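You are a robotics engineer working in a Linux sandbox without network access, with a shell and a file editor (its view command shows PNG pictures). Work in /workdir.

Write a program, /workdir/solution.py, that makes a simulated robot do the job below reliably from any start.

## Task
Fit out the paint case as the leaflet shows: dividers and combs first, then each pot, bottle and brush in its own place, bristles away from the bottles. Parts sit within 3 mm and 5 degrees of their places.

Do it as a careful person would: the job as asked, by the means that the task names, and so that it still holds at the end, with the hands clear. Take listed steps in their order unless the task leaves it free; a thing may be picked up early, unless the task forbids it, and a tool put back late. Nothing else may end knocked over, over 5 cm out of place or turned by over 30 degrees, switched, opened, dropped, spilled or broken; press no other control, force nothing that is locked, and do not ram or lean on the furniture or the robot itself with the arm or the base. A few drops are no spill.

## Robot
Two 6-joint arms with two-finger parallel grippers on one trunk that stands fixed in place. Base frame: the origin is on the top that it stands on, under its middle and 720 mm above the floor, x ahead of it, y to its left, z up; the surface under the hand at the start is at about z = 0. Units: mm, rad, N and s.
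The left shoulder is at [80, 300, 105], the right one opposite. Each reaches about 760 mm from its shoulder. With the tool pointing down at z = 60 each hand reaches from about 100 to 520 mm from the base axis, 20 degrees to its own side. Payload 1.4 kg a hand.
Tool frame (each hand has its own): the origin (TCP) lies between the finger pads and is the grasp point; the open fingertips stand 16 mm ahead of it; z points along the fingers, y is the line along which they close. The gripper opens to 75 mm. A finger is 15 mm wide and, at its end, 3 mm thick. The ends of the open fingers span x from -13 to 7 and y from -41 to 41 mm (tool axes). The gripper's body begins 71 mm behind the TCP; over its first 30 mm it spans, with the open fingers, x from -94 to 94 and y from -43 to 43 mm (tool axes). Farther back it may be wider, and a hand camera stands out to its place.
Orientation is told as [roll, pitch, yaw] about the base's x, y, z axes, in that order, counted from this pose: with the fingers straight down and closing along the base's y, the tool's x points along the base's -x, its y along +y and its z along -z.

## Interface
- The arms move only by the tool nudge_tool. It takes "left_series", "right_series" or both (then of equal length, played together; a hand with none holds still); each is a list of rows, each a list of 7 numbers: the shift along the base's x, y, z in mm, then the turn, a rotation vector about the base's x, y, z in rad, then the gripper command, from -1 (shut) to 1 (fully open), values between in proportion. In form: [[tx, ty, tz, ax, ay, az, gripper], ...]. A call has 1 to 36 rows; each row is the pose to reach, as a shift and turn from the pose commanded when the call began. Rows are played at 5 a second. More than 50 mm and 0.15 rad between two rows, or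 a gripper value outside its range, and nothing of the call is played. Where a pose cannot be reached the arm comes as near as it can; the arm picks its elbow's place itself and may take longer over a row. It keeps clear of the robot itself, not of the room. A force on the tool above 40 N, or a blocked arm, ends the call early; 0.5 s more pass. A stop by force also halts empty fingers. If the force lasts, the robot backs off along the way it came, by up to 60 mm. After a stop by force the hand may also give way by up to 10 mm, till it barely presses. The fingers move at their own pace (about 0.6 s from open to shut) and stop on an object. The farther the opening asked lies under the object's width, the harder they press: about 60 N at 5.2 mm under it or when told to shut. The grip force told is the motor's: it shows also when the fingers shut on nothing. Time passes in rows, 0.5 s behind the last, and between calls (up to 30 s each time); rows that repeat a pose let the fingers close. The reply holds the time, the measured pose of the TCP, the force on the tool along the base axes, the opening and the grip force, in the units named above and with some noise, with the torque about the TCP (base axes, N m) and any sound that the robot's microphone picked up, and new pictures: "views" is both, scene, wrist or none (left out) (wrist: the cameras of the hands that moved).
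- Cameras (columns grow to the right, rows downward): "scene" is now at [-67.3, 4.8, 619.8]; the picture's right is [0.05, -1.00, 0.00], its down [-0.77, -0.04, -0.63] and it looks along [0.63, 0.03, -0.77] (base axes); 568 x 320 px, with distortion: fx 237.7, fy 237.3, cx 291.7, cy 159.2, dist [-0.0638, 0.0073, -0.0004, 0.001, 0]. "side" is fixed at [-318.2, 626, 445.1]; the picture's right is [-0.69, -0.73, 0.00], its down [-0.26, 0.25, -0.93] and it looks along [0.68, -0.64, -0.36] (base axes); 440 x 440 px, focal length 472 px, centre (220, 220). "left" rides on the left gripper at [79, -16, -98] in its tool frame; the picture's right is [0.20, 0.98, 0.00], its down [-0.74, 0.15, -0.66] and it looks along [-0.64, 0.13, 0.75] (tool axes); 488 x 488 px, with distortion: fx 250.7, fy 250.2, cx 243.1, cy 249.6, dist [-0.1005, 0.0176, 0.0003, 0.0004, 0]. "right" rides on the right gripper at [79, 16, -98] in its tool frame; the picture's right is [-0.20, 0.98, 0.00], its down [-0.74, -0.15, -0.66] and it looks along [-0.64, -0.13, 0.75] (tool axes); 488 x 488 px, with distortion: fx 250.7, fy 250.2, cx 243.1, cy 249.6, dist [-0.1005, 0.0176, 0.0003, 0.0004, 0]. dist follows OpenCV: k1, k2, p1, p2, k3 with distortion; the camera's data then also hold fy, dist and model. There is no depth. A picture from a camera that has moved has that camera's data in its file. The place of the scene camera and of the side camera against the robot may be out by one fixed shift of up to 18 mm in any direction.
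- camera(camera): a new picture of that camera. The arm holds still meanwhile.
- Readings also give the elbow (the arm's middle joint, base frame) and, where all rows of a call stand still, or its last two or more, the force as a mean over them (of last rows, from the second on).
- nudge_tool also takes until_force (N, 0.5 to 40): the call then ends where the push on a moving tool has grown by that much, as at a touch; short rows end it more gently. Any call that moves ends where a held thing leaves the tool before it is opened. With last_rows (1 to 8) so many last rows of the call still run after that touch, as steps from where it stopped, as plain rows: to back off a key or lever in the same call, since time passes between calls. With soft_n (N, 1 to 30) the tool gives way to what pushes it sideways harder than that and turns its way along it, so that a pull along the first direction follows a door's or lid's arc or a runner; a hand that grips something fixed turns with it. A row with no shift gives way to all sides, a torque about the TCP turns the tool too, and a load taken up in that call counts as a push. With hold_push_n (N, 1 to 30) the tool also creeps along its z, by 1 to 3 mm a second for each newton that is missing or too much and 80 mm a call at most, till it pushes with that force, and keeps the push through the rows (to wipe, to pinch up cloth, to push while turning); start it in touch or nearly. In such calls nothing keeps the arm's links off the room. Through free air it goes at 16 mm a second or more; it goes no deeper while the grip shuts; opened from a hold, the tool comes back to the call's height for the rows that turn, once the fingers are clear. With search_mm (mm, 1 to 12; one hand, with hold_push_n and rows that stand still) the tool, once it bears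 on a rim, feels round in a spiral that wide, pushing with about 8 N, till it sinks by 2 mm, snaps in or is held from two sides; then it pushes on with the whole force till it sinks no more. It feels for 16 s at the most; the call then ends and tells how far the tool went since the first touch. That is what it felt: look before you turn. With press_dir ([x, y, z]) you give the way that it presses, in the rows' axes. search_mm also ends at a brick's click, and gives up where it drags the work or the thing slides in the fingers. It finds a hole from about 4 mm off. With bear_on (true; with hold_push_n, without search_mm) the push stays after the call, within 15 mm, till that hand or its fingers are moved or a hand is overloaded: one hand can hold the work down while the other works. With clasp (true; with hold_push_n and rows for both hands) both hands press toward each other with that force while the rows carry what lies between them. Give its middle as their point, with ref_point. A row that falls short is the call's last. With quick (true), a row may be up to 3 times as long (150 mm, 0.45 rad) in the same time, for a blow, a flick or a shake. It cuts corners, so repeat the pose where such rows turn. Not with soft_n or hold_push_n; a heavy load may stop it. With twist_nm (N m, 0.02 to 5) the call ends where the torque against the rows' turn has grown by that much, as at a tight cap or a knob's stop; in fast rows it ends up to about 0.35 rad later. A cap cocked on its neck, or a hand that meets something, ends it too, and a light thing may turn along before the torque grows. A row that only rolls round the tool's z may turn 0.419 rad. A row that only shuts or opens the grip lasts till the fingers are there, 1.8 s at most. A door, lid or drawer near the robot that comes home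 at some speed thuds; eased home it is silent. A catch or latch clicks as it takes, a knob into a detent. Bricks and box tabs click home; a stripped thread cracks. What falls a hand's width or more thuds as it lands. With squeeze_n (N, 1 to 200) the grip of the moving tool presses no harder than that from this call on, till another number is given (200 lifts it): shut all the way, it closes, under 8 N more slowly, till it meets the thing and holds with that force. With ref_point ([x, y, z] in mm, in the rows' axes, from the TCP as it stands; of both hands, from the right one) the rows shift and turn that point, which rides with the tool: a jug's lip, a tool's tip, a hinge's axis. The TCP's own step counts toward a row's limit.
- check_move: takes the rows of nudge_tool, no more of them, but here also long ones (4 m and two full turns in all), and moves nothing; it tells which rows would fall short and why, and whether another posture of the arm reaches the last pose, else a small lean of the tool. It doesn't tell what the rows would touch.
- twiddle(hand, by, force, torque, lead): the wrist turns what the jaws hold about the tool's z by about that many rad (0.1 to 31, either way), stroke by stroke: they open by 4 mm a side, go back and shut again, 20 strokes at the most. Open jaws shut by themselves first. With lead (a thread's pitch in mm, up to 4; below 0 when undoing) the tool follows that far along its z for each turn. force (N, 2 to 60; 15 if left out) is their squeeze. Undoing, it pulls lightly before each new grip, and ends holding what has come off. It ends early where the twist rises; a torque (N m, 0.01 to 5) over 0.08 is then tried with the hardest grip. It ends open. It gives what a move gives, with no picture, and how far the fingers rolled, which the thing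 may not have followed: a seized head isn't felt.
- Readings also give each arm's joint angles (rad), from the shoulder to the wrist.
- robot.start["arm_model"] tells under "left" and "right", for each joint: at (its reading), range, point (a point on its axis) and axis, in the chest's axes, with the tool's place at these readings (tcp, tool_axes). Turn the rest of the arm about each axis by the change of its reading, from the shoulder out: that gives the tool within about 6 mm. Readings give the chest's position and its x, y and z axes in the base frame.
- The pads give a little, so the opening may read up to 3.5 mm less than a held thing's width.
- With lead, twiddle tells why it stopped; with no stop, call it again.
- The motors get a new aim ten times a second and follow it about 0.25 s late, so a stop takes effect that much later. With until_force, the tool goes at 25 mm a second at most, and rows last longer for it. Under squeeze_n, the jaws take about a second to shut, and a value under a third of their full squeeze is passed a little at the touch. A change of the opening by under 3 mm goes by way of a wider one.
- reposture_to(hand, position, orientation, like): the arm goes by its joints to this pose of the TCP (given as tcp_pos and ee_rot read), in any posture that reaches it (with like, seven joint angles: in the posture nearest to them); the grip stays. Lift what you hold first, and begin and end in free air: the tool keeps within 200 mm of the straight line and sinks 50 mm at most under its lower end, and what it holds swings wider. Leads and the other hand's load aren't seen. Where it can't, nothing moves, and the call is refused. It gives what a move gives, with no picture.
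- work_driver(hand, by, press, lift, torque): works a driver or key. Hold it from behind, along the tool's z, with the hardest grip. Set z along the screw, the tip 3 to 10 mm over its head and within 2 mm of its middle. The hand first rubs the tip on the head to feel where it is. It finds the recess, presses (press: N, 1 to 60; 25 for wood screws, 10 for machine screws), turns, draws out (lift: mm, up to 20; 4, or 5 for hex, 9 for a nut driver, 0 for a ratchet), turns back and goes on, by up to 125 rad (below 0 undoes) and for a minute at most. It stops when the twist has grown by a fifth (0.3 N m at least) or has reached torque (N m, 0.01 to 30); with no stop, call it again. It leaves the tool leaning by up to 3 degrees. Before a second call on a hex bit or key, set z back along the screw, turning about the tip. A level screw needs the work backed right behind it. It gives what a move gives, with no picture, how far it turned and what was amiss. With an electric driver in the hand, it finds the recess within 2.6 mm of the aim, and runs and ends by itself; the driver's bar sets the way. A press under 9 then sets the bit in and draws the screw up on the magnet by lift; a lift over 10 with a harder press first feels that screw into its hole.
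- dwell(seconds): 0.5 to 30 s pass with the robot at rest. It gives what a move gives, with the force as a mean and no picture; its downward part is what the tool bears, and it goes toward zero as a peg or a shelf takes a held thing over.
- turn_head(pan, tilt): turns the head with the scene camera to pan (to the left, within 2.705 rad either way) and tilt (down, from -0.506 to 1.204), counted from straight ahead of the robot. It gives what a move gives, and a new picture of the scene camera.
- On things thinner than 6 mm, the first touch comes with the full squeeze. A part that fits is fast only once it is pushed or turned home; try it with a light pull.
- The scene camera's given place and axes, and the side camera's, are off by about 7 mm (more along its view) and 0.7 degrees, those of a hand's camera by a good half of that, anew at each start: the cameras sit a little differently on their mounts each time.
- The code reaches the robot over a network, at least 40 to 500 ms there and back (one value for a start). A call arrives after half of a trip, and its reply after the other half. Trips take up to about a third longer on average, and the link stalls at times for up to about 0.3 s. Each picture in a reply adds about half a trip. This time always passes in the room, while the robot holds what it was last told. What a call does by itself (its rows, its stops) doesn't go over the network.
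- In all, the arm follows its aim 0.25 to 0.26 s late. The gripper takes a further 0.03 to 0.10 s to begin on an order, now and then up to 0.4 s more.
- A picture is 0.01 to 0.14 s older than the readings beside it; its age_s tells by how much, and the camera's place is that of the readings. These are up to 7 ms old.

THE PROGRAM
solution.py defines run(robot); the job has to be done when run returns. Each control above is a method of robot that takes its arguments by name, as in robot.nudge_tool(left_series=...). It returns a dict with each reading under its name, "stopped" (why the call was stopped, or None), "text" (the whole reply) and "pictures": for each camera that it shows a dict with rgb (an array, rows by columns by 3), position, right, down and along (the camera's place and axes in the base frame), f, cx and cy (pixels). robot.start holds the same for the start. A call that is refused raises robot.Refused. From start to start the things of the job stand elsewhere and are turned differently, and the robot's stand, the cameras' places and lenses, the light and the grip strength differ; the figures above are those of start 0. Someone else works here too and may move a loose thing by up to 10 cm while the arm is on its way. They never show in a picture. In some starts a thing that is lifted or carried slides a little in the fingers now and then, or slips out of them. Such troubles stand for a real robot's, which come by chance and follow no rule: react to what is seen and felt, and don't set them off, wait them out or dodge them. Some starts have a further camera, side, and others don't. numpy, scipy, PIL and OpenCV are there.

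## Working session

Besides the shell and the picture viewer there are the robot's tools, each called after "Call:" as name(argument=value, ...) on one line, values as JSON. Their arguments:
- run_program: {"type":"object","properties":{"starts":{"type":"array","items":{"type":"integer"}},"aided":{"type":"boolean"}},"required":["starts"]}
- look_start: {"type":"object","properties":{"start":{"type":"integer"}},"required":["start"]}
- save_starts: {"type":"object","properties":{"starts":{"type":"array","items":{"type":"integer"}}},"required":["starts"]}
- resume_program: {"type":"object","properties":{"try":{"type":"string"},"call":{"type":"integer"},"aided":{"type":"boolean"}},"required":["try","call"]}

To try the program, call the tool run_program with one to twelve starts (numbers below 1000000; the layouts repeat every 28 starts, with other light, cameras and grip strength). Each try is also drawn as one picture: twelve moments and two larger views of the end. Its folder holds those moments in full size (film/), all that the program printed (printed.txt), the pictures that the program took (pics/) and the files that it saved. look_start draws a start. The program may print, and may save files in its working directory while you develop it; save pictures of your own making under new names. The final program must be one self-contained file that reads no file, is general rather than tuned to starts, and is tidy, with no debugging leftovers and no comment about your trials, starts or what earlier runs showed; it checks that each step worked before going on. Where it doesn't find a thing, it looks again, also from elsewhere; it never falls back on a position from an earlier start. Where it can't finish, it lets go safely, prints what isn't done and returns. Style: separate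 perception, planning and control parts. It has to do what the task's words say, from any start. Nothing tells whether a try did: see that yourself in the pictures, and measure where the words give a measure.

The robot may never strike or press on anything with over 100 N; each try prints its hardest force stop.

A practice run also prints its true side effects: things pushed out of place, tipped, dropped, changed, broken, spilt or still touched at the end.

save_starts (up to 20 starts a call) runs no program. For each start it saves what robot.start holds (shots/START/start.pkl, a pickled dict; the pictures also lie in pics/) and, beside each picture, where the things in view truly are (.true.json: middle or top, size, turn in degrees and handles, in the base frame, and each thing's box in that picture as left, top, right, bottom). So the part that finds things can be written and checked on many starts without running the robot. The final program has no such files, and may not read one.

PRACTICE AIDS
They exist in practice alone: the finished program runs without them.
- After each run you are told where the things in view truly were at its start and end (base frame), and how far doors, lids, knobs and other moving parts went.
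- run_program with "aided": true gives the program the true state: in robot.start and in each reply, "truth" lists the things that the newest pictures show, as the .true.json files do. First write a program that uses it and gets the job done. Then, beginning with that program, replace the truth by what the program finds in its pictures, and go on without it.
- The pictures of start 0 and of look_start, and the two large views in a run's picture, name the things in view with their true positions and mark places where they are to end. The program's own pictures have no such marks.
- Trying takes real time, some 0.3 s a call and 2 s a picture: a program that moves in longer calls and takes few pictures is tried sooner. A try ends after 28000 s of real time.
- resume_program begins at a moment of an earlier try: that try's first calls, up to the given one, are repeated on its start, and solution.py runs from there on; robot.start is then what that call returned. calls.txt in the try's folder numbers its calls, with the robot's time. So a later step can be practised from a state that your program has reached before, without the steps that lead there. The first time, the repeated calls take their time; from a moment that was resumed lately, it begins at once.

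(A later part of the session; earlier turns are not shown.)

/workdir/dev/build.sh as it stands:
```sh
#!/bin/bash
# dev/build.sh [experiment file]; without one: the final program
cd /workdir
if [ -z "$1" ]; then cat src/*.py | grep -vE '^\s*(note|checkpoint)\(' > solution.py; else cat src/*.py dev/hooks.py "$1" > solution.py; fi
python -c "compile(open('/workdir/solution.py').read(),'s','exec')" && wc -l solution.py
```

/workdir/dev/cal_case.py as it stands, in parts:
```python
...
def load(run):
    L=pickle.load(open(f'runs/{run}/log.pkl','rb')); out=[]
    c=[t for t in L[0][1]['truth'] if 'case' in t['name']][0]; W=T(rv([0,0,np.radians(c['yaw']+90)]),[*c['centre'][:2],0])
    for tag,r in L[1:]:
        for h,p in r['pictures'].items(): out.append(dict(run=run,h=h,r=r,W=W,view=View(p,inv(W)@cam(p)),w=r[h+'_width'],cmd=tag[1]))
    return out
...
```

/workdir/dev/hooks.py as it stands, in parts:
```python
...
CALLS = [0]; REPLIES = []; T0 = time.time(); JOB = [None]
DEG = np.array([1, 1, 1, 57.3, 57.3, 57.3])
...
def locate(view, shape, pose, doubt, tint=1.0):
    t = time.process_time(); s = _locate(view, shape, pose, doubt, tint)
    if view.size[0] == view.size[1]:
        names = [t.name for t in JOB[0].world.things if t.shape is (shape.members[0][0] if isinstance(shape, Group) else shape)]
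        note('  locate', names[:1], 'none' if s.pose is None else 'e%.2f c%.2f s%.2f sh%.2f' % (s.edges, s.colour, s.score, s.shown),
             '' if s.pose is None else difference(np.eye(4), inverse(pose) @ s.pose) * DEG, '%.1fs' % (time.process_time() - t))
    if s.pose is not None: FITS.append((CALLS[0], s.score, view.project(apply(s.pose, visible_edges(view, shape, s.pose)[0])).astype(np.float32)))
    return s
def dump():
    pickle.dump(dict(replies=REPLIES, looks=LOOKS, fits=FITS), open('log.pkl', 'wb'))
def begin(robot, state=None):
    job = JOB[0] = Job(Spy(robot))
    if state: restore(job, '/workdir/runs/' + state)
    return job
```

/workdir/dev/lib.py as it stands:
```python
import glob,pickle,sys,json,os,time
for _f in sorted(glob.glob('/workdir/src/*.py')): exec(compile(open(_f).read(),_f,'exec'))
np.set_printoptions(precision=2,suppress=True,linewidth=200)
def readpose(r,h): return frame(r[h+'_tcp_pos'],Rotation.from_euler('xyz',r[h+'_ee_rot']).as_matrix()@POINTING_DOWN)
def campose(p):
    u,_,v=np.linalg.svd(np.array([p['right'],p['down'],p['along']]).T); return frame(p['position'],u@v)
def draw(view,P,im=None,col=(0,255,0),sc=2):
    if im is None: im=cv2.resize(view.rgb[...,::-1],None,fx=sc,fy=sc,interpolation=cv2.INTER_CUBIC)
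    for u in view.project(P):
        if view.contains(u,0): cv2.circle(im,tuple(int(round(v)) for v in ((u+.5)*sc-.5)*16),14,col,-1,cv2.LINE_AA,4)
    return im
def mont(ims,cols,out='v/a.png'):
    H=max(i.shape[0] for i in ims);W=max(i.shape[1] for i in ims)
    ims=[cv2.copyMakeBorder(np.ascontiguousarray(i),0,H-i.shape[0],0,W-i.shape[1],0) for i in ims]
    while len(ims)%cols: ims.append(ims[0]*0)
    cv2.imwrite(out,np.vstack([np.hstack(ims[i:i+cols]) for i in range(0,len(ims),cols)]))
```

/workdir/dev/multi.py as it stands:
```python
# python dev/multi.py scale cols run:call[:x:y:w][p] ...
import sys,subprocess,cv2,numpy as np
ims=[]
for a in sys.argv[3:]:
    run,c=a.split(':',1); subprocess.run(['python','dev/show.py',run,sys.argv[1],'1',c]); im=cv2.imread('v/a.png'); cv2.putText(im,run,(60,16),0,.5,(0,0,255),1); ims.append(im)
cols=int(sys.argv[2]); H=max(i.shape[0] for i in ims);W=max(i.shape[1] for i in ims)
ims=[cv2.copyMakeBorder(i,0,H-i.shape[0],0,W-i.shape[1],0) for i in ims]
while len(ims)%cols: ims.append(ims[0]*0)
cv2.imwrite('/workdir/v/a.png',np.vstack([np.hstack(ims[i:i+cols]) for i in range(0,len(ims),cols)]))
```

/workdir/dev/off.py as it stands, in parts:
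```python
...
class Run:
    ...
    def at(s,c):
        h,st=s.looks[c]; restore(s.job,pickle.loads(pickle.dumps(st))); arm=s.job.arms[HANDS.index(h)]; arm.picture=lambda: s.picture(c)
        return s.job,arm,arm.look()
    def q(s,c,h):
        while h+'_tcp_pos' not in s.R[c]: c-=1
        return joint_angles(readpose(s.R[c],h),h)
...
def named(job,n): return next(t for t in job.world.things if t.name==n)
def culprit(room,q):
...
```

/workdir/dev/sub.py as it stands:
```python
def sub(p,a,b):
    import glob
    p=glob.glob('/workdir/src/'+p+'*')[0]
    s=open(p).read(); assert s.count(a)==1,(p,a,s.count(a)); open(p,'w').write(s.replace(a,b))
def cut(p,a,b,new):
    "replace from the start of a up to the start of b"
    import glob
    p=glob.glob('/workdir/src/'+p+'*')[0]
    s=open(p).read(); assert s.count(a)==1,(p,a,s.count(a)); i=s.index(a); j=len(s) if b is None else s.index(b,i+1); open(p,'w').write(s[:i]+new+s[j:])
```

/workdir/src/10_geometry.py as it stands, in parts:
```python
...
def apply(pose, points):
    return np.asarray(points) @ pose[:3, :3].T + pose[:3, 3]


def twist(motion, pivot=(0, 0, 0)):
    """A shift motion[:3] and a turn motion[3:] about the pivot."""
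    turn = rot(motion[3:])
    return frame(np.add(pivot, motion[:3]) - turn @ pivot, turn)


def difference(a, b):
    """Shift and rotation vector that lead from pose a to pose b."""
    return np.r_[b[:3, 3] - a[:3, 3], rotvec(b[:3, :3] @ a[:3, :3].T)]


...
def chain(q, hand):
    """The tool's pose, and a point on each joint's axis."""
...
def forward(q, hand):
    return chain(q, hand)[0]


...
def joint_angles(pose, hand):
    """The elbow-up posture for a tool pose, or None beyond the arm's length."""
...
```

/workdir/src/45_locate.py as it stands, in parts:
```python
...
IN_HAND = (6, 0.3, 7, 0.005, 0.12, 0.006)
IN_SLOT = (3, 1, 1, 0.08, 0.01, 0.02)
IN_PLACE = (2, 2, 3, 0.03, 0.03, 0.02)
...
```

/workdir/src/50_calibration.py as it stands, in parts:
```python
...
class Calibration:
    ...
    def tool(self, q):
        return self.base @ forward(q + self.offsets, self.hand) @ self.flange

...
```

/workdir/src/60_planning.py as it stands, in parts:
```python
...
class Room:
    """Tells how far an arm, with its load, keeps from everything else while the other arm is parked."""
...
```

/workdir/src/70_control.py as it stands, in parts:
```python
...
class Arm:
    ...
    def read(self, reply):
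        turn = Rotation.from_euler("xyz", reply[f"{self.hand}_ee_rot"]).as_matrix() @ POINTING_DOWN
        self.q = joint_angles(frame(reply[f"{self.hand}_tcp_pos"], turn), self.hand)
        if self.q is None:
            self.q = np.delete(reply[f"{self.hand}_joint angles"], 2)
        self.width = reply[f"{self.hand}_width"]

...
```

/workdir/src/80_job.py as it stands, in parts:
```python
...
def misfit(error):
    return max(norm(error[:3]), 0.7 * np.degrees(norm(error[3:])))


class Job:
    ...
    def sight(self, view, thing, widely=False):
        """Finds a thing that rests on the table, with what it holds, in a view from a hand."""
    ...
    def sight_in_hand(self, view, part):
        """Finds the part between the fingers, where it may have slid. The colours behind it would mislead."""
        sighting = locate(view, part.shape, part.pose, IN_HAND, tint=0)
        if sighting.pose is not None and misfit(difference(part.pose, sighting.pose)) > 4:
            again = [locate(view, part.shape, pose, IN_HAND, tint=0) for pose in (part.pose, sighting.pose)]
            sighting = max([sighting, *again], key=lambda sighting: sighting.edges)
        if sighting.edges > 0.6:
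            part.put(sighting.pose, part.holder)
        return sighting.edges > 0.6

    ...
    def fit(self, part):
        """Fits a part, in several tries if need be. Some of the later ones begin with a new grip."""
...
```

```bash
cd /workdir; export OMP_NUM_THREADS=1 OPENBLAS_NUM_THREADS=1; cat > /tmp/ed.py <<'E'
exec(open('dev/sub.py').read())
sub('80','''        if sighting.pose is not None and misfit(difference(part.pose, sighting.pose)) > 4:
            again = [locate(view, part.shape, pose, IN_HAND, tint=0) for pose in (part.pose, sighting.pose)]
''','''        if sighting.pose is not None and misfit(difference(part.pose, sighting.pose)) > 2.8:
            again = [locate(view, part.shape, pose, doubt, tint=0)
                     for pose, doubt in ((part.pose, AS_GRIPPED), (part.pose, IN_HAND), (sighting.pose, IN_HAND))]
''')
sub('45','IN_SLOT = ','AS_GRIPPED = (2.5, 0.3, 2.5, 0.005, 0.015, 0.006)\nIN_SLOT = ')
E
python /tmp/ed.py
cat > dev/mkstate.py <<'E'
import pickle,sys
for a in sys.argv[1:]:
    run,c=a.split(':'); L=pickle.load(open(f'/workdir/runs/{run}/log.pkl','rb'))
    st=[s for k,h,s in L['looks'] if k==int(c)][0]; pickle.dump(st,open(f'/workdir/runs/{run}/state_{c}.pkl','wb'))
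E
python dev/mkstate.py 027_start18:432 027_start20:324 027_start23:593; sed -n '430,435p' runs/027_start18/calls.txt | cut -c1-150
cat > dev/e3.py <<'E'
STATE='027_start18/state_432.pkl'; NAMES=['blue pot','purple pot']
def run(robot):
    job = begin(robot, STATE)
    try:
        for n in NAMES: job.fit(next(p for p in job.world.parts if p.name==n))
    except Exception: traceback.print_exc()
    dump(); print('calls', CALLS[0], 'wall %.0f' % (time.time() - T0))
E
dev/build.sh dev/e3.py
```

```text
430 992.7 s nudge_tool
431 994.0 s dwell
432 994.2 s camera
433 1002.5 s nudge_tool
434 1003.7 s dwell
435 1004.0 s camera
2297 solution.py
```

Call:
resume_program(try="027_start18", call=432, aided=true)

```text
start 18: the program ran to its end; ended at 1439 s after 169 calls; force stops 1, the hardest at 40 N; side effects: none; picture: runs/028_start18/film.png
truly, at the start (base frame, mm): wooden paint case middle [380.0, 195.0, 22.0], turned -93.0 degrees; long divider middle [204.0, 201.0, 20.0], turned -87.0 degrees; short divider middle [430.0, 583.0, 20.0], turned -100.0 degrees; short divider middle [424.0, 548.0, 20.0], turned -100.0 degrees; short divider middle [418.0, 512.0, 20.0], turned -100.0 degrees; short divider middle [412.0, 477.0, 20.0], turned -100.0 degrees; short divider middle [406.0, 441.0, 20.0], turned -100.0 degrees; brush comb middle [249.0, 280.0, 15.0], turned 178.0 degrees; brush comb middle [124.0, 183.0, 15.0], turned 122.0 degrees; red paint pot middle [461.0, -151.0, 28.0], turned -174.0 degrees; orange paint pot middle [502.0, -95.0, 28.0], turned 6.0 degrees; yellow paint pot middle [423.0, -39.0, 28.0], turned -106.0 degrees; green paint pot middle [254.0, -21.0, 28.0], turned 132.0 degrees; blue paint pot middle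 [108.0, -163.0, 28.0], turned -47.0 degrees; purple paint pot middle [115.0, 31.0, 28.0], turned -102.0 degrees; oil bottle middle [257.0, -118.0, 37.0], turned 62.0 degrees
truly, at the end (base frame, mm): wooden paint case middle [381.0, 195.0, 22.0], turned -93.0 degrees; long divider middle [418.0, 193.0, 27.0], turned -93.0 degrees; short divider middle [441.0, 282.0, 27.0], turned -94.0 degrees; short divider middle [439.0, 237.0, 27.0], turned -94.0 degrees; short divider middle [436.0, 193.0, 27.0], turned -94.0 degrees; short divider middle [434.0, 147.0, 27.0], turned -93.0 degrees; short divider middle [431.0, 102.0, 27.0], turned -93.0 degrees; brush comb middle [345.0, 162.0, 20.0], turned -93.0 degrees; brush comb middle [351.0, 257.0, 20.0], turned 87.0 degrees; red paint pot middle [447.0, 303.0, 40.0], turned -142.0 degrees; orange paint pot middle [447.0, 261.0, 40.0], turned 1.0 degrees; yellow paint pot middle [445.0, 216.0, 40.0], turned -125.0 degrees; green paint pot middle [443.0, 171.0, 40.0], turned 144.0 degrees; blue paint pot middle [330.0, -15.0, 18.0], turned -48.0 degrees; purple paint pot middle [441.0, 74.0, 40.0], turned 157.0 degrees; oil bottle middle [257.0, -118.0, 37.0], turned 62.0 degrees
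Try 1: the left arm fell short.
Try 2: the left arm fell short.
Try 3: the right arm was stopped: stopped in row 7 (right hand): the held thing left the tool; the commanded pose is now the measured one.
The blue pot slipped out of the fingers.
Try 4: something is in the left hand's way.
Try 5: the left arm fell short.
Try 6: the right arm was stopped: stopped in row 9 (right hand): the force on the tool passed its limit at 40 N (the readings are from after the stop); the commanded pose is now the measured one.
Try 7: the left arm fell short.
Try 1: the left arm fell short.
Try 2: the left arm fell short.
Try 3: the left arm fell short.
Try 4: something is in the left hand's way.
Try 5: something is in the left hand's way.
Try 6: something is in the left hand's way.
Try 7: something is in the left hand's way.
calls 601 wall 1528
```

```bash
cd /workdir; grep -v "  locate" runs/028_start18/log.txt | cut -c1-200 | head -80
```

```text
436 TROUBLE blue pot the left arm fell short
443 plan blue pot right 3.31 True [ 4.99  0.   44.35  0.    1.5   0.  ]
448 TROUBLE blue pot the left arm fell short
448 plan blue pot right 2.88 True [ 4.99  0.   44.35  0.    1.5   0.  ]
456 at grip [-1.54 -0.15  0.11 -0.06  0.14  0.01]
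457 width 34.80 [-1.33 -0.25  0.21 -0.06  0.14 -0.1 ]
466 plan blue pot right 0.91 True [ 3.41  0.   39.66  0.    0.75  0.  ]
469 plan blue pot right 2.82 True [ 2.82  0.   48.13  0.    0.6   0.  ]
474 at grip [ 0.65  0.1   2.11  0.17 -0.18 -0.14]
475 width 35.20 [ 0.37  0.59  2.11  0.13 -0.2  -0.  ]
478 !! nudge_tool stopped in row 7 (right hand): the held thing left the tool; the commanded pose is now the measured one []
478 TROUBLE blue pot the right arm was stopped: stopped in row 7 (right hand): the held thing left the tool; the commanded pose is now the measured one
484 plan blue pot left 0.46 False [ 0.    0.   56.    0.   -0.15  0.  ]
494 TROUBLE blue pot something is in the left hand's way
496 plan blue pot left 1.21 False [ 0.    0.   56.    0.   -0.15  0.  ]
499 plan blue pot right 4.34 True [ 3.41  0.   29.66  0.    0.75  0.  ]
505 TROUBLE blue pot the left arm fell short
505 plan blue pot right 3.63 True [ 3.41  0.   29.66  0.    0.75  0.  ]
512 !! nudge_tool stopped in row 9 (right hand): the force on the tool passed its limit at 40 N (the readings are from after the stop); the commanded pose is now the measured one []
512 TROUBLE blue pot the right arm was stopped: stopped in row 9 (right hand): the force on the tool passed its limit at 40 N (the readings are from after the stop); the commanded pose is now the meas
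514 plan blue pot left 3.45 True [ 4.99  0.   44.35  0.    1.5   0.  ]
522 TROUBLE blue pot the left arm fell short
524 checkpoint done blue pot wall 1301
524 plan purple pot left 1.11 False [ 0.    0.   56.    0.   -0.45  0.  ]
530 TROUBLE purple pot the left arm fell short
532 plan purple pot right 1.34 False [ 0.   0.  56.   0.  -0.6  0. ]
539 TROUBLE purple pot the left arm fell short
539 plan purple pot right 1.34 False [ 0.   0.  56.   0.  -0.6  0. ]
547 at grip [ 0.61  0.72 -2.05 -0.02 -0.34 -0.1 ]
548 width 34.60 [ 0.5   0.83 -2.05  0.17 -0.4   0.06]
553 checkpoint lined up purple pot wall 1393
556   over [-0.28 -0.83  0.18]
557   step 0 [ 0.22 -0.83 -2.51] slack 5 [-0.32  0.14 -0.09]
558   home 0.97 [-0.18 -0.62  0.98 -0.18  0.03 -0.06]
563   measured purple pot [ 1.09 -1.55 -0.01  0.    0.   -0.  ]
571 TROUBLE purple pot the left arm fell short
573 plan purple pot left 0.27 False [ 0.   0.  56.   0.  -0.3  0. ]
578 TROUBLE purple pot something is in the left hand's way
580 plan purple pot left 0.26 False [ 0.   0.  56.   0.  -0.3  0. ]
585 TROUBLE purple pot something is in the left hand's way
587 plan purple pot left 0.25 False [ 0.   0.  56.   0.  -0.3  0. ]
592 TROUBLE purple pot something is in the left hand's way
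594 plan purple pot left 0.27 False [ 0.   0.  56.   0.  -0.3  0. ]
599 TROUBLE purple pot something is in the left hand's way
601 checkpoint done purple pot wall 1528
```

View /workdir/runs/028_start18/film.png

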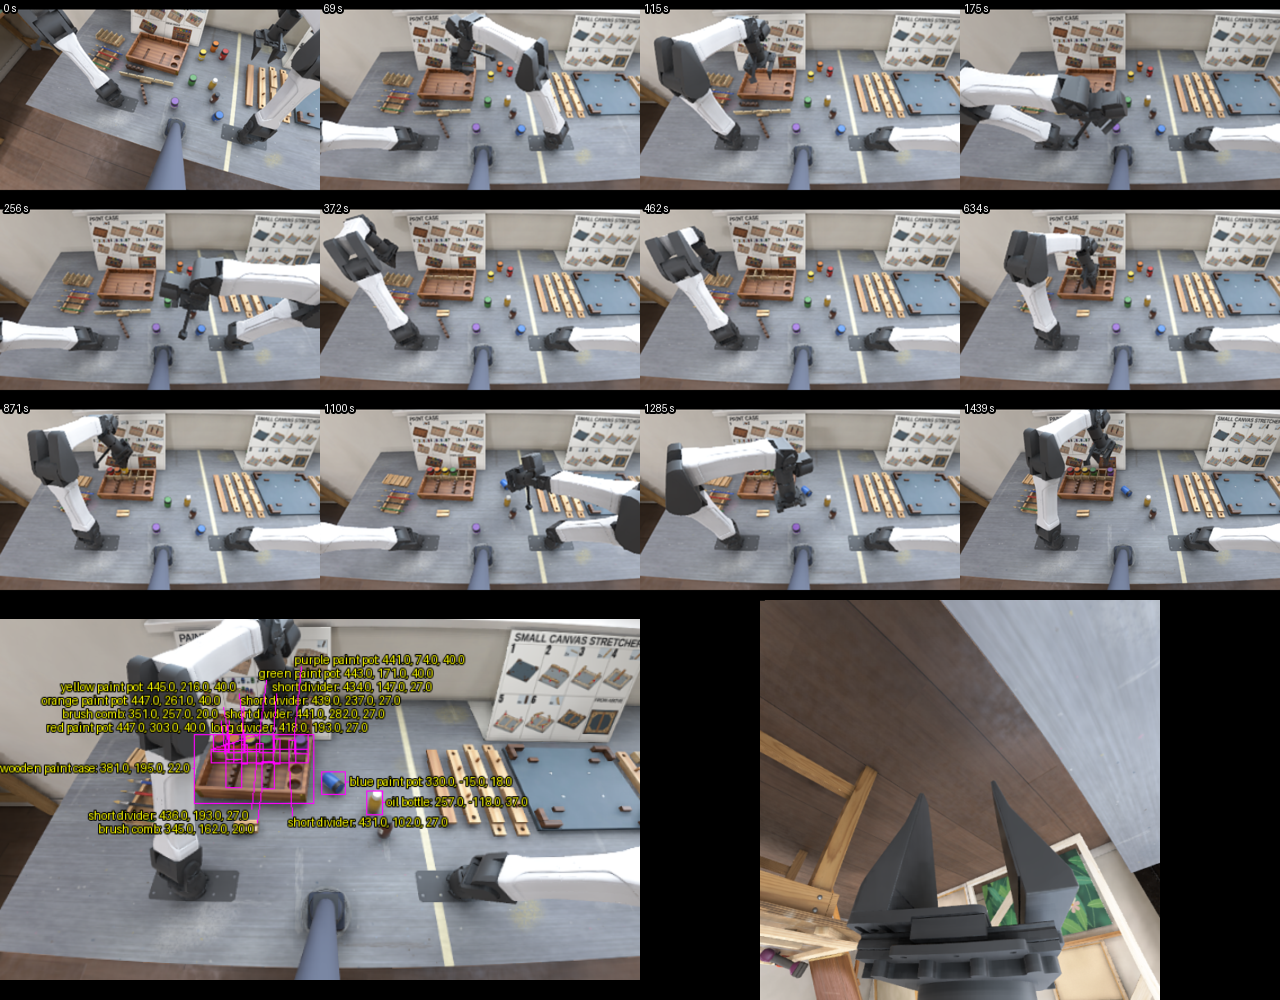

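```bash
cd /workdir; export OMP_NUM_THREADS=1 OPENBLAS_NUM_THREADS=1; cat > /tmp/t.py <<'E'
exec(open('dev/off.py').read())
r=Run('028_start18'); o=Run('027_start18')
st=pickle.load(open('runs/027_start18/state_432.pkl','rb')); a=st['arms']['left'][0]; print('aim',a['aim'],'q',a['q'],'sag',a['sag'])
print('orig 432',o.q(432,'left'), o.R[432]['time'] if 'time' in o.R[432] else '')
print(list(r.R)[:6], r.R[0]['text'][:600])
cmd=forward(a['aim'],'left')
for c in range(433,450):
    n,k=r.K[c]
    if 'left_series' in k and n=='nudge_tool':
        row=np.array(k['left_series'][-1]); cmd=twist(row[:6],cmd[:3,3])@cmd
        print(c,len(k['left_series']),joint_angles(cmd,'left'),r.q(c,'left')-joint_angles(cmd,'left'),difference(cmd,forward(r.q(c,'left'),'left'))*DEG)
E
python /tmp/t.py; ls runs/028_start18; sed -n '428,436p' runs/028_start18/calls.txt
```

```text
aim [ 0.25 -0.05  1.93  0.55  1.25 -0.19] q [ 0.26 -0.07  1.92  0.56  1.24 -0.2 ] sag [-0.   -0.01 -0.   -0.   -0.    0.  ]
orig 432 [ 0.26 -0.07  1.92  0.56  1.24 -0.2 ] 
[0, 433, 434, 435, 436, 437] taken
433 6 [0.49 0.07 1.79 0.55 1.67 0.4 ] [-0.05  0.03  0.03 -0.03 -0.06  0.01] [  5.4   11.57 -22.81  -1.45   3.2    1.13]
434 2 [0.49 0.07 1.79 0.55 1.67 0.4 ] [-0.05  0.03  0.04 -0.03 -0.06  0.  ] [  5.4   11.57 -22.71  -1.44   3.15   1.07]
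435 2 [0.49 0.07 1.79 0.55 1.67 0.4 ] [-0.05  0.03  0.03 -0.03 -0.06  0.  ] [  5.5   11.47 -22.61  -1.44   3.15   1.07]
436 2 [0.49 0.07 1.79 0.55 1.67 0.4 ] [-0.05  0.03  0.03 -0.03 -0.06  0.  ] [  5.5   11.37 -22.61  -1.44   3.15   1.07]
437 10 [ 0.41  0.37  1.28  1.24  1.45 -0.71] [-0.02  0.04  0.02 -0.03  0.02  0.02] [  7.91   7.73 -19.96   1.38   1.4    2.56]
440 10 [0.3  0.01 1.82 0.69 1.38 0.43] [-0.05  0.07  0.01 -0.02 -0.05 -0.01] [  8.86   8.39 -23.67  -1.14   3.6    0.52]
441 1 [0.3  0.   1.84 0.68 1.38 0.46] [-0.05  0.06  0.02 -0.03 -0.05 -0.01] [  8.45   8.91 -23.94  -1.27   3.31   0.72]
444 14 [-1.14  0.25  1.45  1.07  1.46  0.19] [-0.    0.07 -0.01 -0.02 -0.03  0.04] [  8.34   7.61 -20.23  -2.93  -0.98   1.71]
445 11 [-2.2   0.49  1.15  1.4   1.57  0.  ] [ 0.02  0.04  0.02 -0.03 -0.01  0.07] [  9.51  10.38 -19.9   -1.04  -2.02   2.6 ]
446 2 [-2.2   0.49  1.15  1.4   1.57  0.  ] [ 0.02  0.04  0.02 -0.03 -0.01  0.07] [  9.31  10.08 -19.8   -1.04  -2.02   2.6 ]
447 2 [-2.2   0.49  1.15  1.4   1.57  0.  ] [ 0.02  0.04  0.02 -0.03 -0.01  0.07] [  9.31  10.08 -19.8   -1.04  -2.02   2.6 ]
448 2 [-2.2   0.49  1.15  1.4   1.57  0.  ] [ 0.02  0.04  0.02 -0.03 -0.01  0.07] [  9.31  10.08 -19.8   -1.04  -2.02   2.6 ]
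calls.txt
film
film.png
log.pkl
log.txt
pics
printed.txt
solution.py
state_524.pkl
state_553.pkl
state_601.pkl
428 980.3 s nudge_tool
429 985.2 s nudge_tool
430 988.0 s nudge_tool
431 989.2 s dwell
432 989.5 s camera
433 994.8 s nudge_tool
434 996.0 s nudge_tool
435 997.1 s nudge_tool
436 998.2 s nudge_tool
```

```bash
cd /workdir; export OMP_NUM_THREADS=1 OPENBLAS_NUM_THREADS=1; cat > /tmp/t.py <<'E'
exec(open('dev/off.py').read())
r=Run('028_start18'); o=Run('027_start18')
print(r.R[0]['left_tcp_pos'],o.R[432]['left_tcp_pos'])
for c in list(range(455,464))+list(range(472,482))+list(range(489,495))+list(range(506,514)):
    n,k=r.K[c]; R=r.R[c]; h='left' if 'left_series' in k else 'right'
    tr=[(t['centre'],t['tilt'],t['yaw']) for t in R.get('truth',[]) if t['name']=='blue paint pot'] if R['pictures'] else ''
    print(c,n,h,len(k.get(h+'_series',[])),R.get('time'),R.get(h+'_tcp_pos'),R.get(h+'_ee_rot'),R.get(h+'_width'),R.get(h+'_grasp_force'),R.get(h+'_contact_force'),tr)
E
python /tmp/t.py; awk '$1>=462 && $1<=513' runs/028_start18/log.txt | cut -c1-150
```

```text
462   locate ['blue pot'] e0.93 c0.49 s1.00 sh0.82 [ 0.06 -0.14 -1.08  0.11  1.16 -0.  ] 0.7s
466 plan blue pot right 0.91 True [ 3.41  0.   39.66  0.    0.75  0.  ]
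469   locate ['blue pot'] e0.62 c0.42 s1.51 sh1.00 [-13.43   1.83   2.52  -1.87  11.68   0.  ] 0.6s
469 plan blue pot right 2.82 True [ 2.82  0.   48.13  0.    0.6   0.  ]
472   locate ['blue pot'] e0.71 c0.47 s1.64 sh1.00 [-9.56  0.67  1.67 -0.82 10.24  0.  ] 0.6s
474 at grip [ 0.65  0.1   2.11  0.17 -0.18 -0.14]
475 width 35.20 [ 0.37  0.59  2.11  0.13 -0.2  -0.  ]
478 !! nudge_tool stopped in row 7 (right hand): the held thing left the tool; the commanded pose is now the measured one []
478 TROUBLE blue pot the right arm was stopped: stopped in row 7 (right hand): the held thing left the tool; the commanded pose is now the measured on
484   locate ['blue pot'] e0.87 c0.52 s1.72 sh1.00 [33.92 14.72 -1.29 -0.03  0.13  2.2 ] 0.7s
484   locate ['blue pot'] e0.88 c0.57 s1.83 sh1.00 [-19.04   3.79  -2.08   0.07   0.11  -0.  ] 0.3s
484   locate ['blue pot'] e0.88 c0.56 s1.87 sh1.00 [ 8.16 -0.02 -1.55  0.08  0.08 -0.  ] 0.3s
484   locate ['blue pot'] e0.88 c0.55 s1.70 sh1.00 [31.41 -7.8  -1.03  0.1   0.02 -0.  ] 0.3s
484   locate ['blue pot'] e0.36 c0.29 s0.83 sh1.00 [-11.99   6.28  -2.14   0.04  -0.03   0.  ] 0.2s
484 plan blue pot left 0.46 False [ 0.    0.   56.    0.   -0.15  0.  ]
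492   locate ['blue pot'] e0.92 c0.50 s1.77 sh0.95 [ 1.27 -3.58  1.2  -0.02 -0.14 -0.2 ] 0.8s
494 TROUBLE blue pot something is in the left hand's way
496 plan blue pot left 1.21 False [ 0.    0.   56.    0.   -0.15  0.  ]
499   locate ['blue pot'] e0.23 c0.41 s0.77 sh1.00 [-2.38 11.63 -0.66  0.02 -0.01  0.01] 0.8s
499   locate ['blue pot'] e0.23 c0.41 s0.80 sh1.00 [ 7.96 -5.9   0.77 -0.05  0.01  0.  ] 0.5s
499   locate ['blue pot'] e0.23 c0.42 s0.79 sh1.00 [ 2.98 14.38 -0.39  0.03 -0.05 -0.  ] 0.4s
499   locate ['blue pot'] e0.23 c0.40 s0.71 sh1.00 [18.55 -0.63  0.58 -0.02  0.05  0.  ] 0.5s
499   locate ['blue pot'] e0.29 c0.23 s0.68 sh1.00 [  2.07 -10.28   1.73   0.04  -0.07   0.  ] 0.4s
499   locate ['blue pot'] e0.90 c0.74 s1.95 sh1.00 [-7.32  5.69  7.16 18.42 11.42 -0.  ] 0.4s
499   locate ['blue pot'] e0.89 c0.78 s2.01 sh1.00 [  1.96  -6.9    6.22 -11.22  -8.81   0.  ] 0.4s
499   locate ['blue pot'] e0.58 c0.65 s1.43 sh1.00 [  1.74  -7.31   0.53   5.86 -18.03   0.  ] 0.4s
499   locate ['blue pot'] e0.90 c0.79 s1.94 sh1.00 [  7.34 -11.55 -18.19 -12.17  -8.79  -0.  ] 0.4s
499   locate ['blue pot'] e0.55 c0.80 s1.48 sh1.00 [ 10.67  -6.98  15.94 -11.77 -30.12  -0.  ] 0.5s
499   locate ['blue pot'] e0.89 c0.78 s2.02 sh1.00 [-0.07 -0.86  0.17 -1.06 -0.02 -0.  ] 0.4s
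499 plan blue pot right 4.34 True [ 3.41  0.   29.66  0.    0.75  0.  ]
505 TROUBLE blue pot the left arm fell short
505 plan blue pot right 3.63 True [ 3.41  0.   29.66  0.    0.75  0.  ]
510   locate ['blue pot'] e0.60 c0.63 s1.68 sh1.00 [ 0.01 -6.44 -2.1  -1.35  0.41  0.  ] 0.9s
512 !! nudge_tool stopped in row 9 (right hand): the force on the tool passed its limit at 40 N (the readings are from after the stop); the commanded 
512 TROUBLE blue pot the right arm was stopped: stopped in row 9 (right hand): the force on the tool passed its limit at 40 N (the readings are from aTraceback (most recent call last):
  File "/tmp/t.py", line 3, in <module>
    print(r.R[0]['left_tcp_pos'],o.R[432]['left_tcp_pos'])
                                 ~~~~~~~~^^^^^^^^^^^^^^^^
KeyError: 'left_tcp_pos'
```

```bash
cd /workdir; export OMP_NUM_THREADS=1 OPENBLAS_NUM_THREADS=1; sed -i "s/o.R\[432\]/o.R[431]/" /tmp/t.py; python /tmp/t.py 2>&1 | cut -c1-190;  python dev/multi.py 1 3 028_start18:462 028_start18:469 028_start18:472 028_start18:484 028_start18:499 028_start18:510
```

```text
[423.1, 168.9, 128.3] [412.0, 158.5, 152.1]
455 check_move right 7 None None None None None None 
456 nudge_tool right 14 1074.5 [429.9, -20.2, 23.0] [-0.169, -0.078, 2.194] 49.8 0.1 [-0.7, -0.3, 0.0] 
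457 nudge_tool right 2 1075.9 [430.1, -20.3, 23.1] [-0.169, -0.078, 2.192] 34.8 51.6 [-0.9, -0.3, 0.2] 
458 nudge_tool right 4 1077.4 [429.0, -21.3, 41.6] [-0.154, -0.077, 2.192] 35.0 52.0 [-0.3, 0.3, -0.5] 
459 nudge_tool right 11 1080.5 [376.3, -111.3, 51.8] [-0.021, -0.12, 0.86] 35.0 51.6 [0.8, 1.3, -0.5] 
460 nudge_tool right 4 1082.0 [360.6, -126.4, 45.6] [0.001, -0.081, 0.461] 35.0 51.8 [1.0, 1.0, -0.3] 
461 dwell right 0 1083.3 [360.6, -126.4, 45.6] [0.003, -0.081, 0.461] 35.0 51.9 [1.0, 0.4, -0.1] 
462 camera right 0 None None None None None None [([376.0, -119.0, 41.0], 90, -59.0)]
463 nudge_tool right 9 1087.0 [359.1, -128.9, 28.8] [0.0, -0.101, 0.449] 35.0 52.2 [0.8, -0.9, 0.0] 
472 camera right 0 None None None None None None [([374.0, -119.0, 18.0], 90, -60.0)]
473 check_move right 8 None None None None None None 
474 nudge_tool right 14 1115.8 [354.1, -127.4, 21.8] [0.05, -0.612, 0.387] 49.8 0.1 [-0.4, -1.1, 0.2] 
475 nudge_tool right 2 1117.2 [353.8, -126.9, 21.8] [0.049, -0.612, 0.39] 35.2 52.3 [-0.7, -0.7, 0.9] 
476 nudge_tool right 4 1118.8 [351.2, -129.0, 43.9] [0.047, -0.601, 0.389] 35.2 51.5 [-0.1, 0.3, -1.1] 
477 nudge_tool right 10 1121.8 [303.8, -42.0, 115.1] [0.494, 0.213, -0.553] 35.2 51.6 [0.9, 0.0, -0.8] 
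478 nudge_tool right 7 1124.7 [299.9, -15.3, 76.6] [-0.019, 0.588, -1.124] 0.1 36.0 [-1.3, 0.5, -0.1] 
479 nudge_tool right 2 1126.0 [299.8, -15.2, 76.6] [-0.019, 0.588, -1.124] 20.4 0.1 [1.6, -0.9, 0.7] 
480 nudge_tool right 6 1128.0 [315.7, -46.1, 124.1] [-0.028, 0.585, -1.129] 20.4 0.1 [0.0, -1.3, -1.3] 
481 nudge_tool right 10 1131.6 [263.5, 6.4, 112.5] [0.258, -0.288, -0.236] 75.1 0.1 [0.6, 1.4, 1.0] 
489 nudge_tool left 13 1153.7 [433.1, 108.3, 98.2] [-0.045, -0.15, -0.317] 49.8 0.0 [-2.0, 0.2, -0.4] 
490 nudge_tool left 5 1155.6 [322.8, -26.2, 95.1] [-0.047, -0.155, -0.715] 49.8 0.1 [0.4, -0.4, 0.1] 
491 dwell right 0 1156.8 [-160.9, -601.2, 136.1] [-0.009, -0.11, -2.204] 75.1 0.1 [0.6, 1.5, 0.0] 
492 camera right 0 None None None None None None [([322.0, -33.0, 28.0], 0, -139.0)]
493 check_move left 7 None None None None None None 
494 nudge_tool left 14 1161.9 [327.9, -37.5, 55.9] [-0.051, -0.195, -0.723] 50.0 1.1 [-1.1, 0.4, 4.2] 
506 nudge_tool right 11 1216.5 [289.1, -593.9, 164.3] [-0.052, -0.538, -0.968] 50.0 0.1 [0.6, -1.6, -0.7] 
507 nudge_tool right 11 1219.5 [383.9, -170.8, 192.5] [0.035, -0.985, 0.162] 50.0 0.0 [0.6, -0.3, 0.8] 
508 nudge_tool right 8 1222.0 [290.0, -36.9, 71.9] [-0.068, -0.78, 0.677] 50.0 0.0 [-0.3, -0.7, -0.3] 
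509 dwell right 0 1223.3 [290.1, -37.5, 71.1] [-0.07, -0.776, 0.677] 50.0 0.1 [-0.2, 0.5, -0.2] 
510 camera right 0 None None None None None None [([330.0, -15.0, 18.0], 90, -48.0)]
511 check_move right 8 None None None None None None 
512 nudge_tool right 15 1227.5 [320.0, -17.3, 22.8] [-0.07, -0.745, 0.685] 50.0 0.1 [-0.5, -0.1, 0.4] 
513 nudge_tool right 2 1228.6 [320.0, -17.3, 22.8] [-0.07, -0.745, 0.685] 50.0 0.0 [-0.2, 0.4, -0.1] 
```

View /workdir/v/a.png

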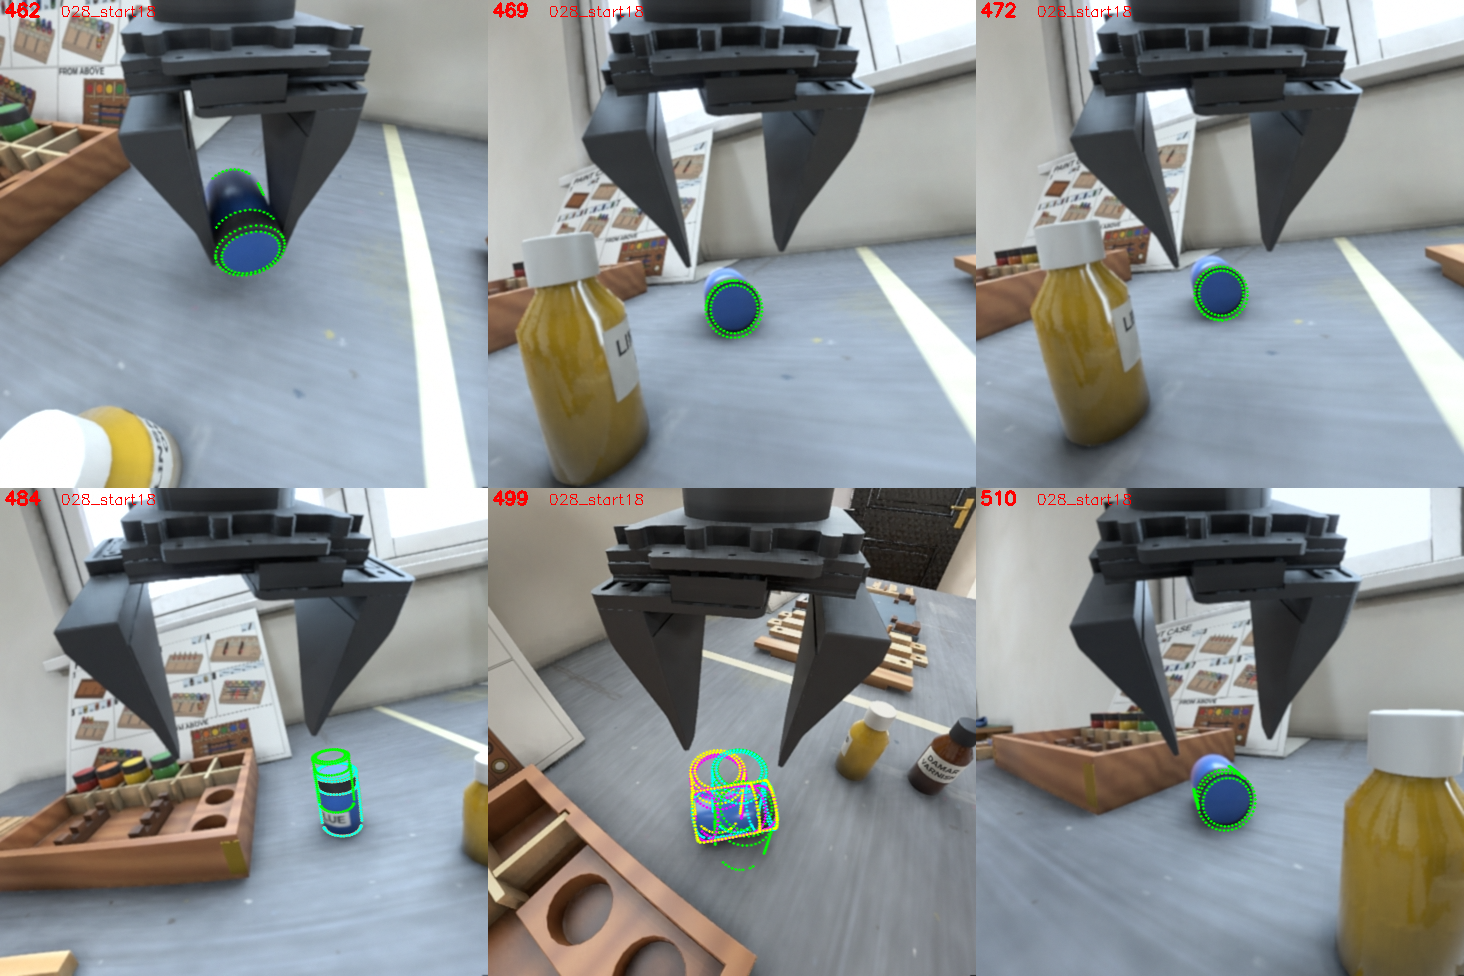

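```bash
cd /workdir; export OMP_NUM_THREADS=1 OPENBLAS_NUM_THREADS=1; cat > /tmp/t.py <<'E'
exec(open('dev/off.py').read())
r=Run('028_start18')
job,arm,view=r.at(510); part=named(job,'blue pot'); print(apply(part.pose,part.shape.middle),part.pose[:3,2]); job.sight(view,part); print(apply(part.pose,part.shape.middle),part.pose[:3,2])
room=Room(job.world,arm,50,without=[part]); cmd=forward(arm.aim,'right'); print(r.R[512]['text'])
for row in r.K[512][1]['right_series']:
    P=twist(np.array(row[:6]),cmd[:3,3])@cmd; q=joint_angles(P,'right')-arm.sag; print(P[:3,3],arm.calibration.tool(q)[:3,3],q,culprit(room,q))
q=r.q(512,'right'); print(arm.calibration.tool(q)[:3,3],culprit(room,q)); print(chain(q,'right')[1])
job,arm,view=r.at(472); part=named(job,'blue pot'); job.sight(view,part); print(apply(part.pose,part.shape.middle),part.pose[:3,2]); print(arm.calibration.tool(r.q(475,'right'))[:3,3])
E
python /tmp/t.py; ls runs/028_start18/film
```

```text
[330.08 -17.59  19.36] [-0.77 -0.64  0.08]
[333.49 -13.38  16.19] [-0.76 -0.65 -0.  ]
time: 1227.5
left_tcp_pos: [-151.6, 615.3, 114.2]
left_ee_rot: [-0.019, -0.061, 2.245]
left_contact_force: [0.9, -0.1, -0.1]
left_ft_torque: [0.01, 0.01, 0.03]
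left_width: 49.8
left_grasp_force: 0.1
left_joint angles: [-2.176, 0.55, 0.0, 1.155, 1.375, 1.555, 0.068]
left_elbow: [-28.5, 431.4, 331.5]
right_tcp_pos: [320.0, -17.3, 22.8]
right_ee_rot: [-0.07, -0.745, 0.685]
right_contact_force: [-0.5, -0.1, 0.4]
right_ft_torque: [0.01, -0.01, 0.04]
right_width: 50.0
right_grasp_force: 0.1
right_joint angles: [0.902, 0.101, 0.0, 2.286, 0.031, 1.787, 0.162]
right_elbow: [90.0, -262.1, 369.2]
right joints allow a turn about the tool's z of: [1.92, -2.269]
chest position: [-0.0, 0.0, 105.0]
chest axes: [[1.0, 0.0, 0.0], [0.0, 1.0, 0.0], [0.0, 0.0, 1.0]]
head pan, tilt: [0.002, 1.002]
stops so far: 1, the hardest at 40 N
stopped in row 9 (right hand): the force on the tool passed its limit at 40 N (the readings are from after the stop); the commanded pose is now the measured one
[295.44 -34.13  65.29] [300.   -36.62  60.78] [ 0.94 -0.1   2.3   0.21  1.81  0.18] 4.4 brown bottle cam
[298.9  -31.71  59.81] [303.42 -34.22  55.32] [ 0.93 -0.07  2.3   0.19  1.8   0.18] 5.9 brown bottle cam
[302.36 -29.3   54.33] [306.83 -31.81  49.86] [ 0.92 -0.04  2.29  0.18  1.79  0.17] 8.6 brown bottle cam
[307.38 -26.03  47.54] [311.8  -28.57  43.04] [ 0.92 -0.    2.29  0.14  1.79  0.17] 10.7 brown bottle cam
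[312.41 -22.77  40.74] [316.77 -25.32  36.23] [0.91 0.03 2.28 0.11 1.78 0.16] 11.1 brown bottle cam
[317.43 -19.51  33.94] [321.74 -22.08  29.42] [0.9  0.07 2.28 0.08 1.78 0.16] 10.2 table [ 7. 28. 16.]
[322.44 -16.25  27.14] [326.71 -18.83  22.6 ] [0.9  0.1  2.27 0.05 1.78 0.15] 3.3 table [ 7. 28. 16.]
[327.46 -13.    20.34] [331.68 -15.59  15.79] [0.89 0.14 2.26 0.02 1.77 0.15] -3.5 table [ 7. 28. 16.]
[325.1  -15.58  25.87] [329.3  -18.13  21.09] [0.88 0.1  2.29 0.01 1.76 0.17] 2.7 table [ 7. 28. 16.]
[325.96 -12.44  17.85] [330.23 -15.09  13.5 ] [0.91 0.15 2.24 0.05 1.79 0.14] -6.5 table [ 7. 28. 16.]
[325.27 -15.06  24.56] [329.47 -17.63  19.85] [0.89 0.11 2.28 0.01 1.76 0.16] 1.2 table [ 7. 28. 16.]
[325.85 -12.94  19.15] [330.1  -15.58  14.73] [0.9  0.14 2.25 0.04 1.79 0.14] -5.0 table [ 7. 28. 16.]
[325.42 -14.55  23.26] [329.63 -17.13  18.62] [0.89 0.12 2.27 0.02 1.77 0.16] -0.3 table [ 7. 28. 16.]
[325.7  -13.52  20.66] [329.94 -16.15  16.16] [0.9  0.13 2.26 0.03 1.78 0.15] -3.3 table [ 7. 28. 16.]
[325.61 -13.86  21.53] [329.84 -16.47  16.98] [0.9  0.13 2.26 0.03 1.78 0.15] -2.3 table [ 7. 28. 16.]
[325.37 -20.19  19.28] 0.1 table [ 7. 28. 16.]
[[  60.   -300.    105.  ]
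 [  72.41 -284.31  105.  ]
 [  89.05 -263.26  367.63]
 [ 220.26  -97.34  230.12]
 [ 250.59  -58.99  174.58]
 [ 250.59  -58.99  174.58]]
[ 373.37 -120.99    8.42] [-0.85 -0.44  0.28]
[ 356.79 -129.14   18.34]
00_0s.png
01_69s.png
02_115s.png
03_175s.png
04_256s.png
05_372s.png
06_462s.png
07_634s.png
08_871s.png
09_1100s.png
10_1285s.png
11_1439s.png
```

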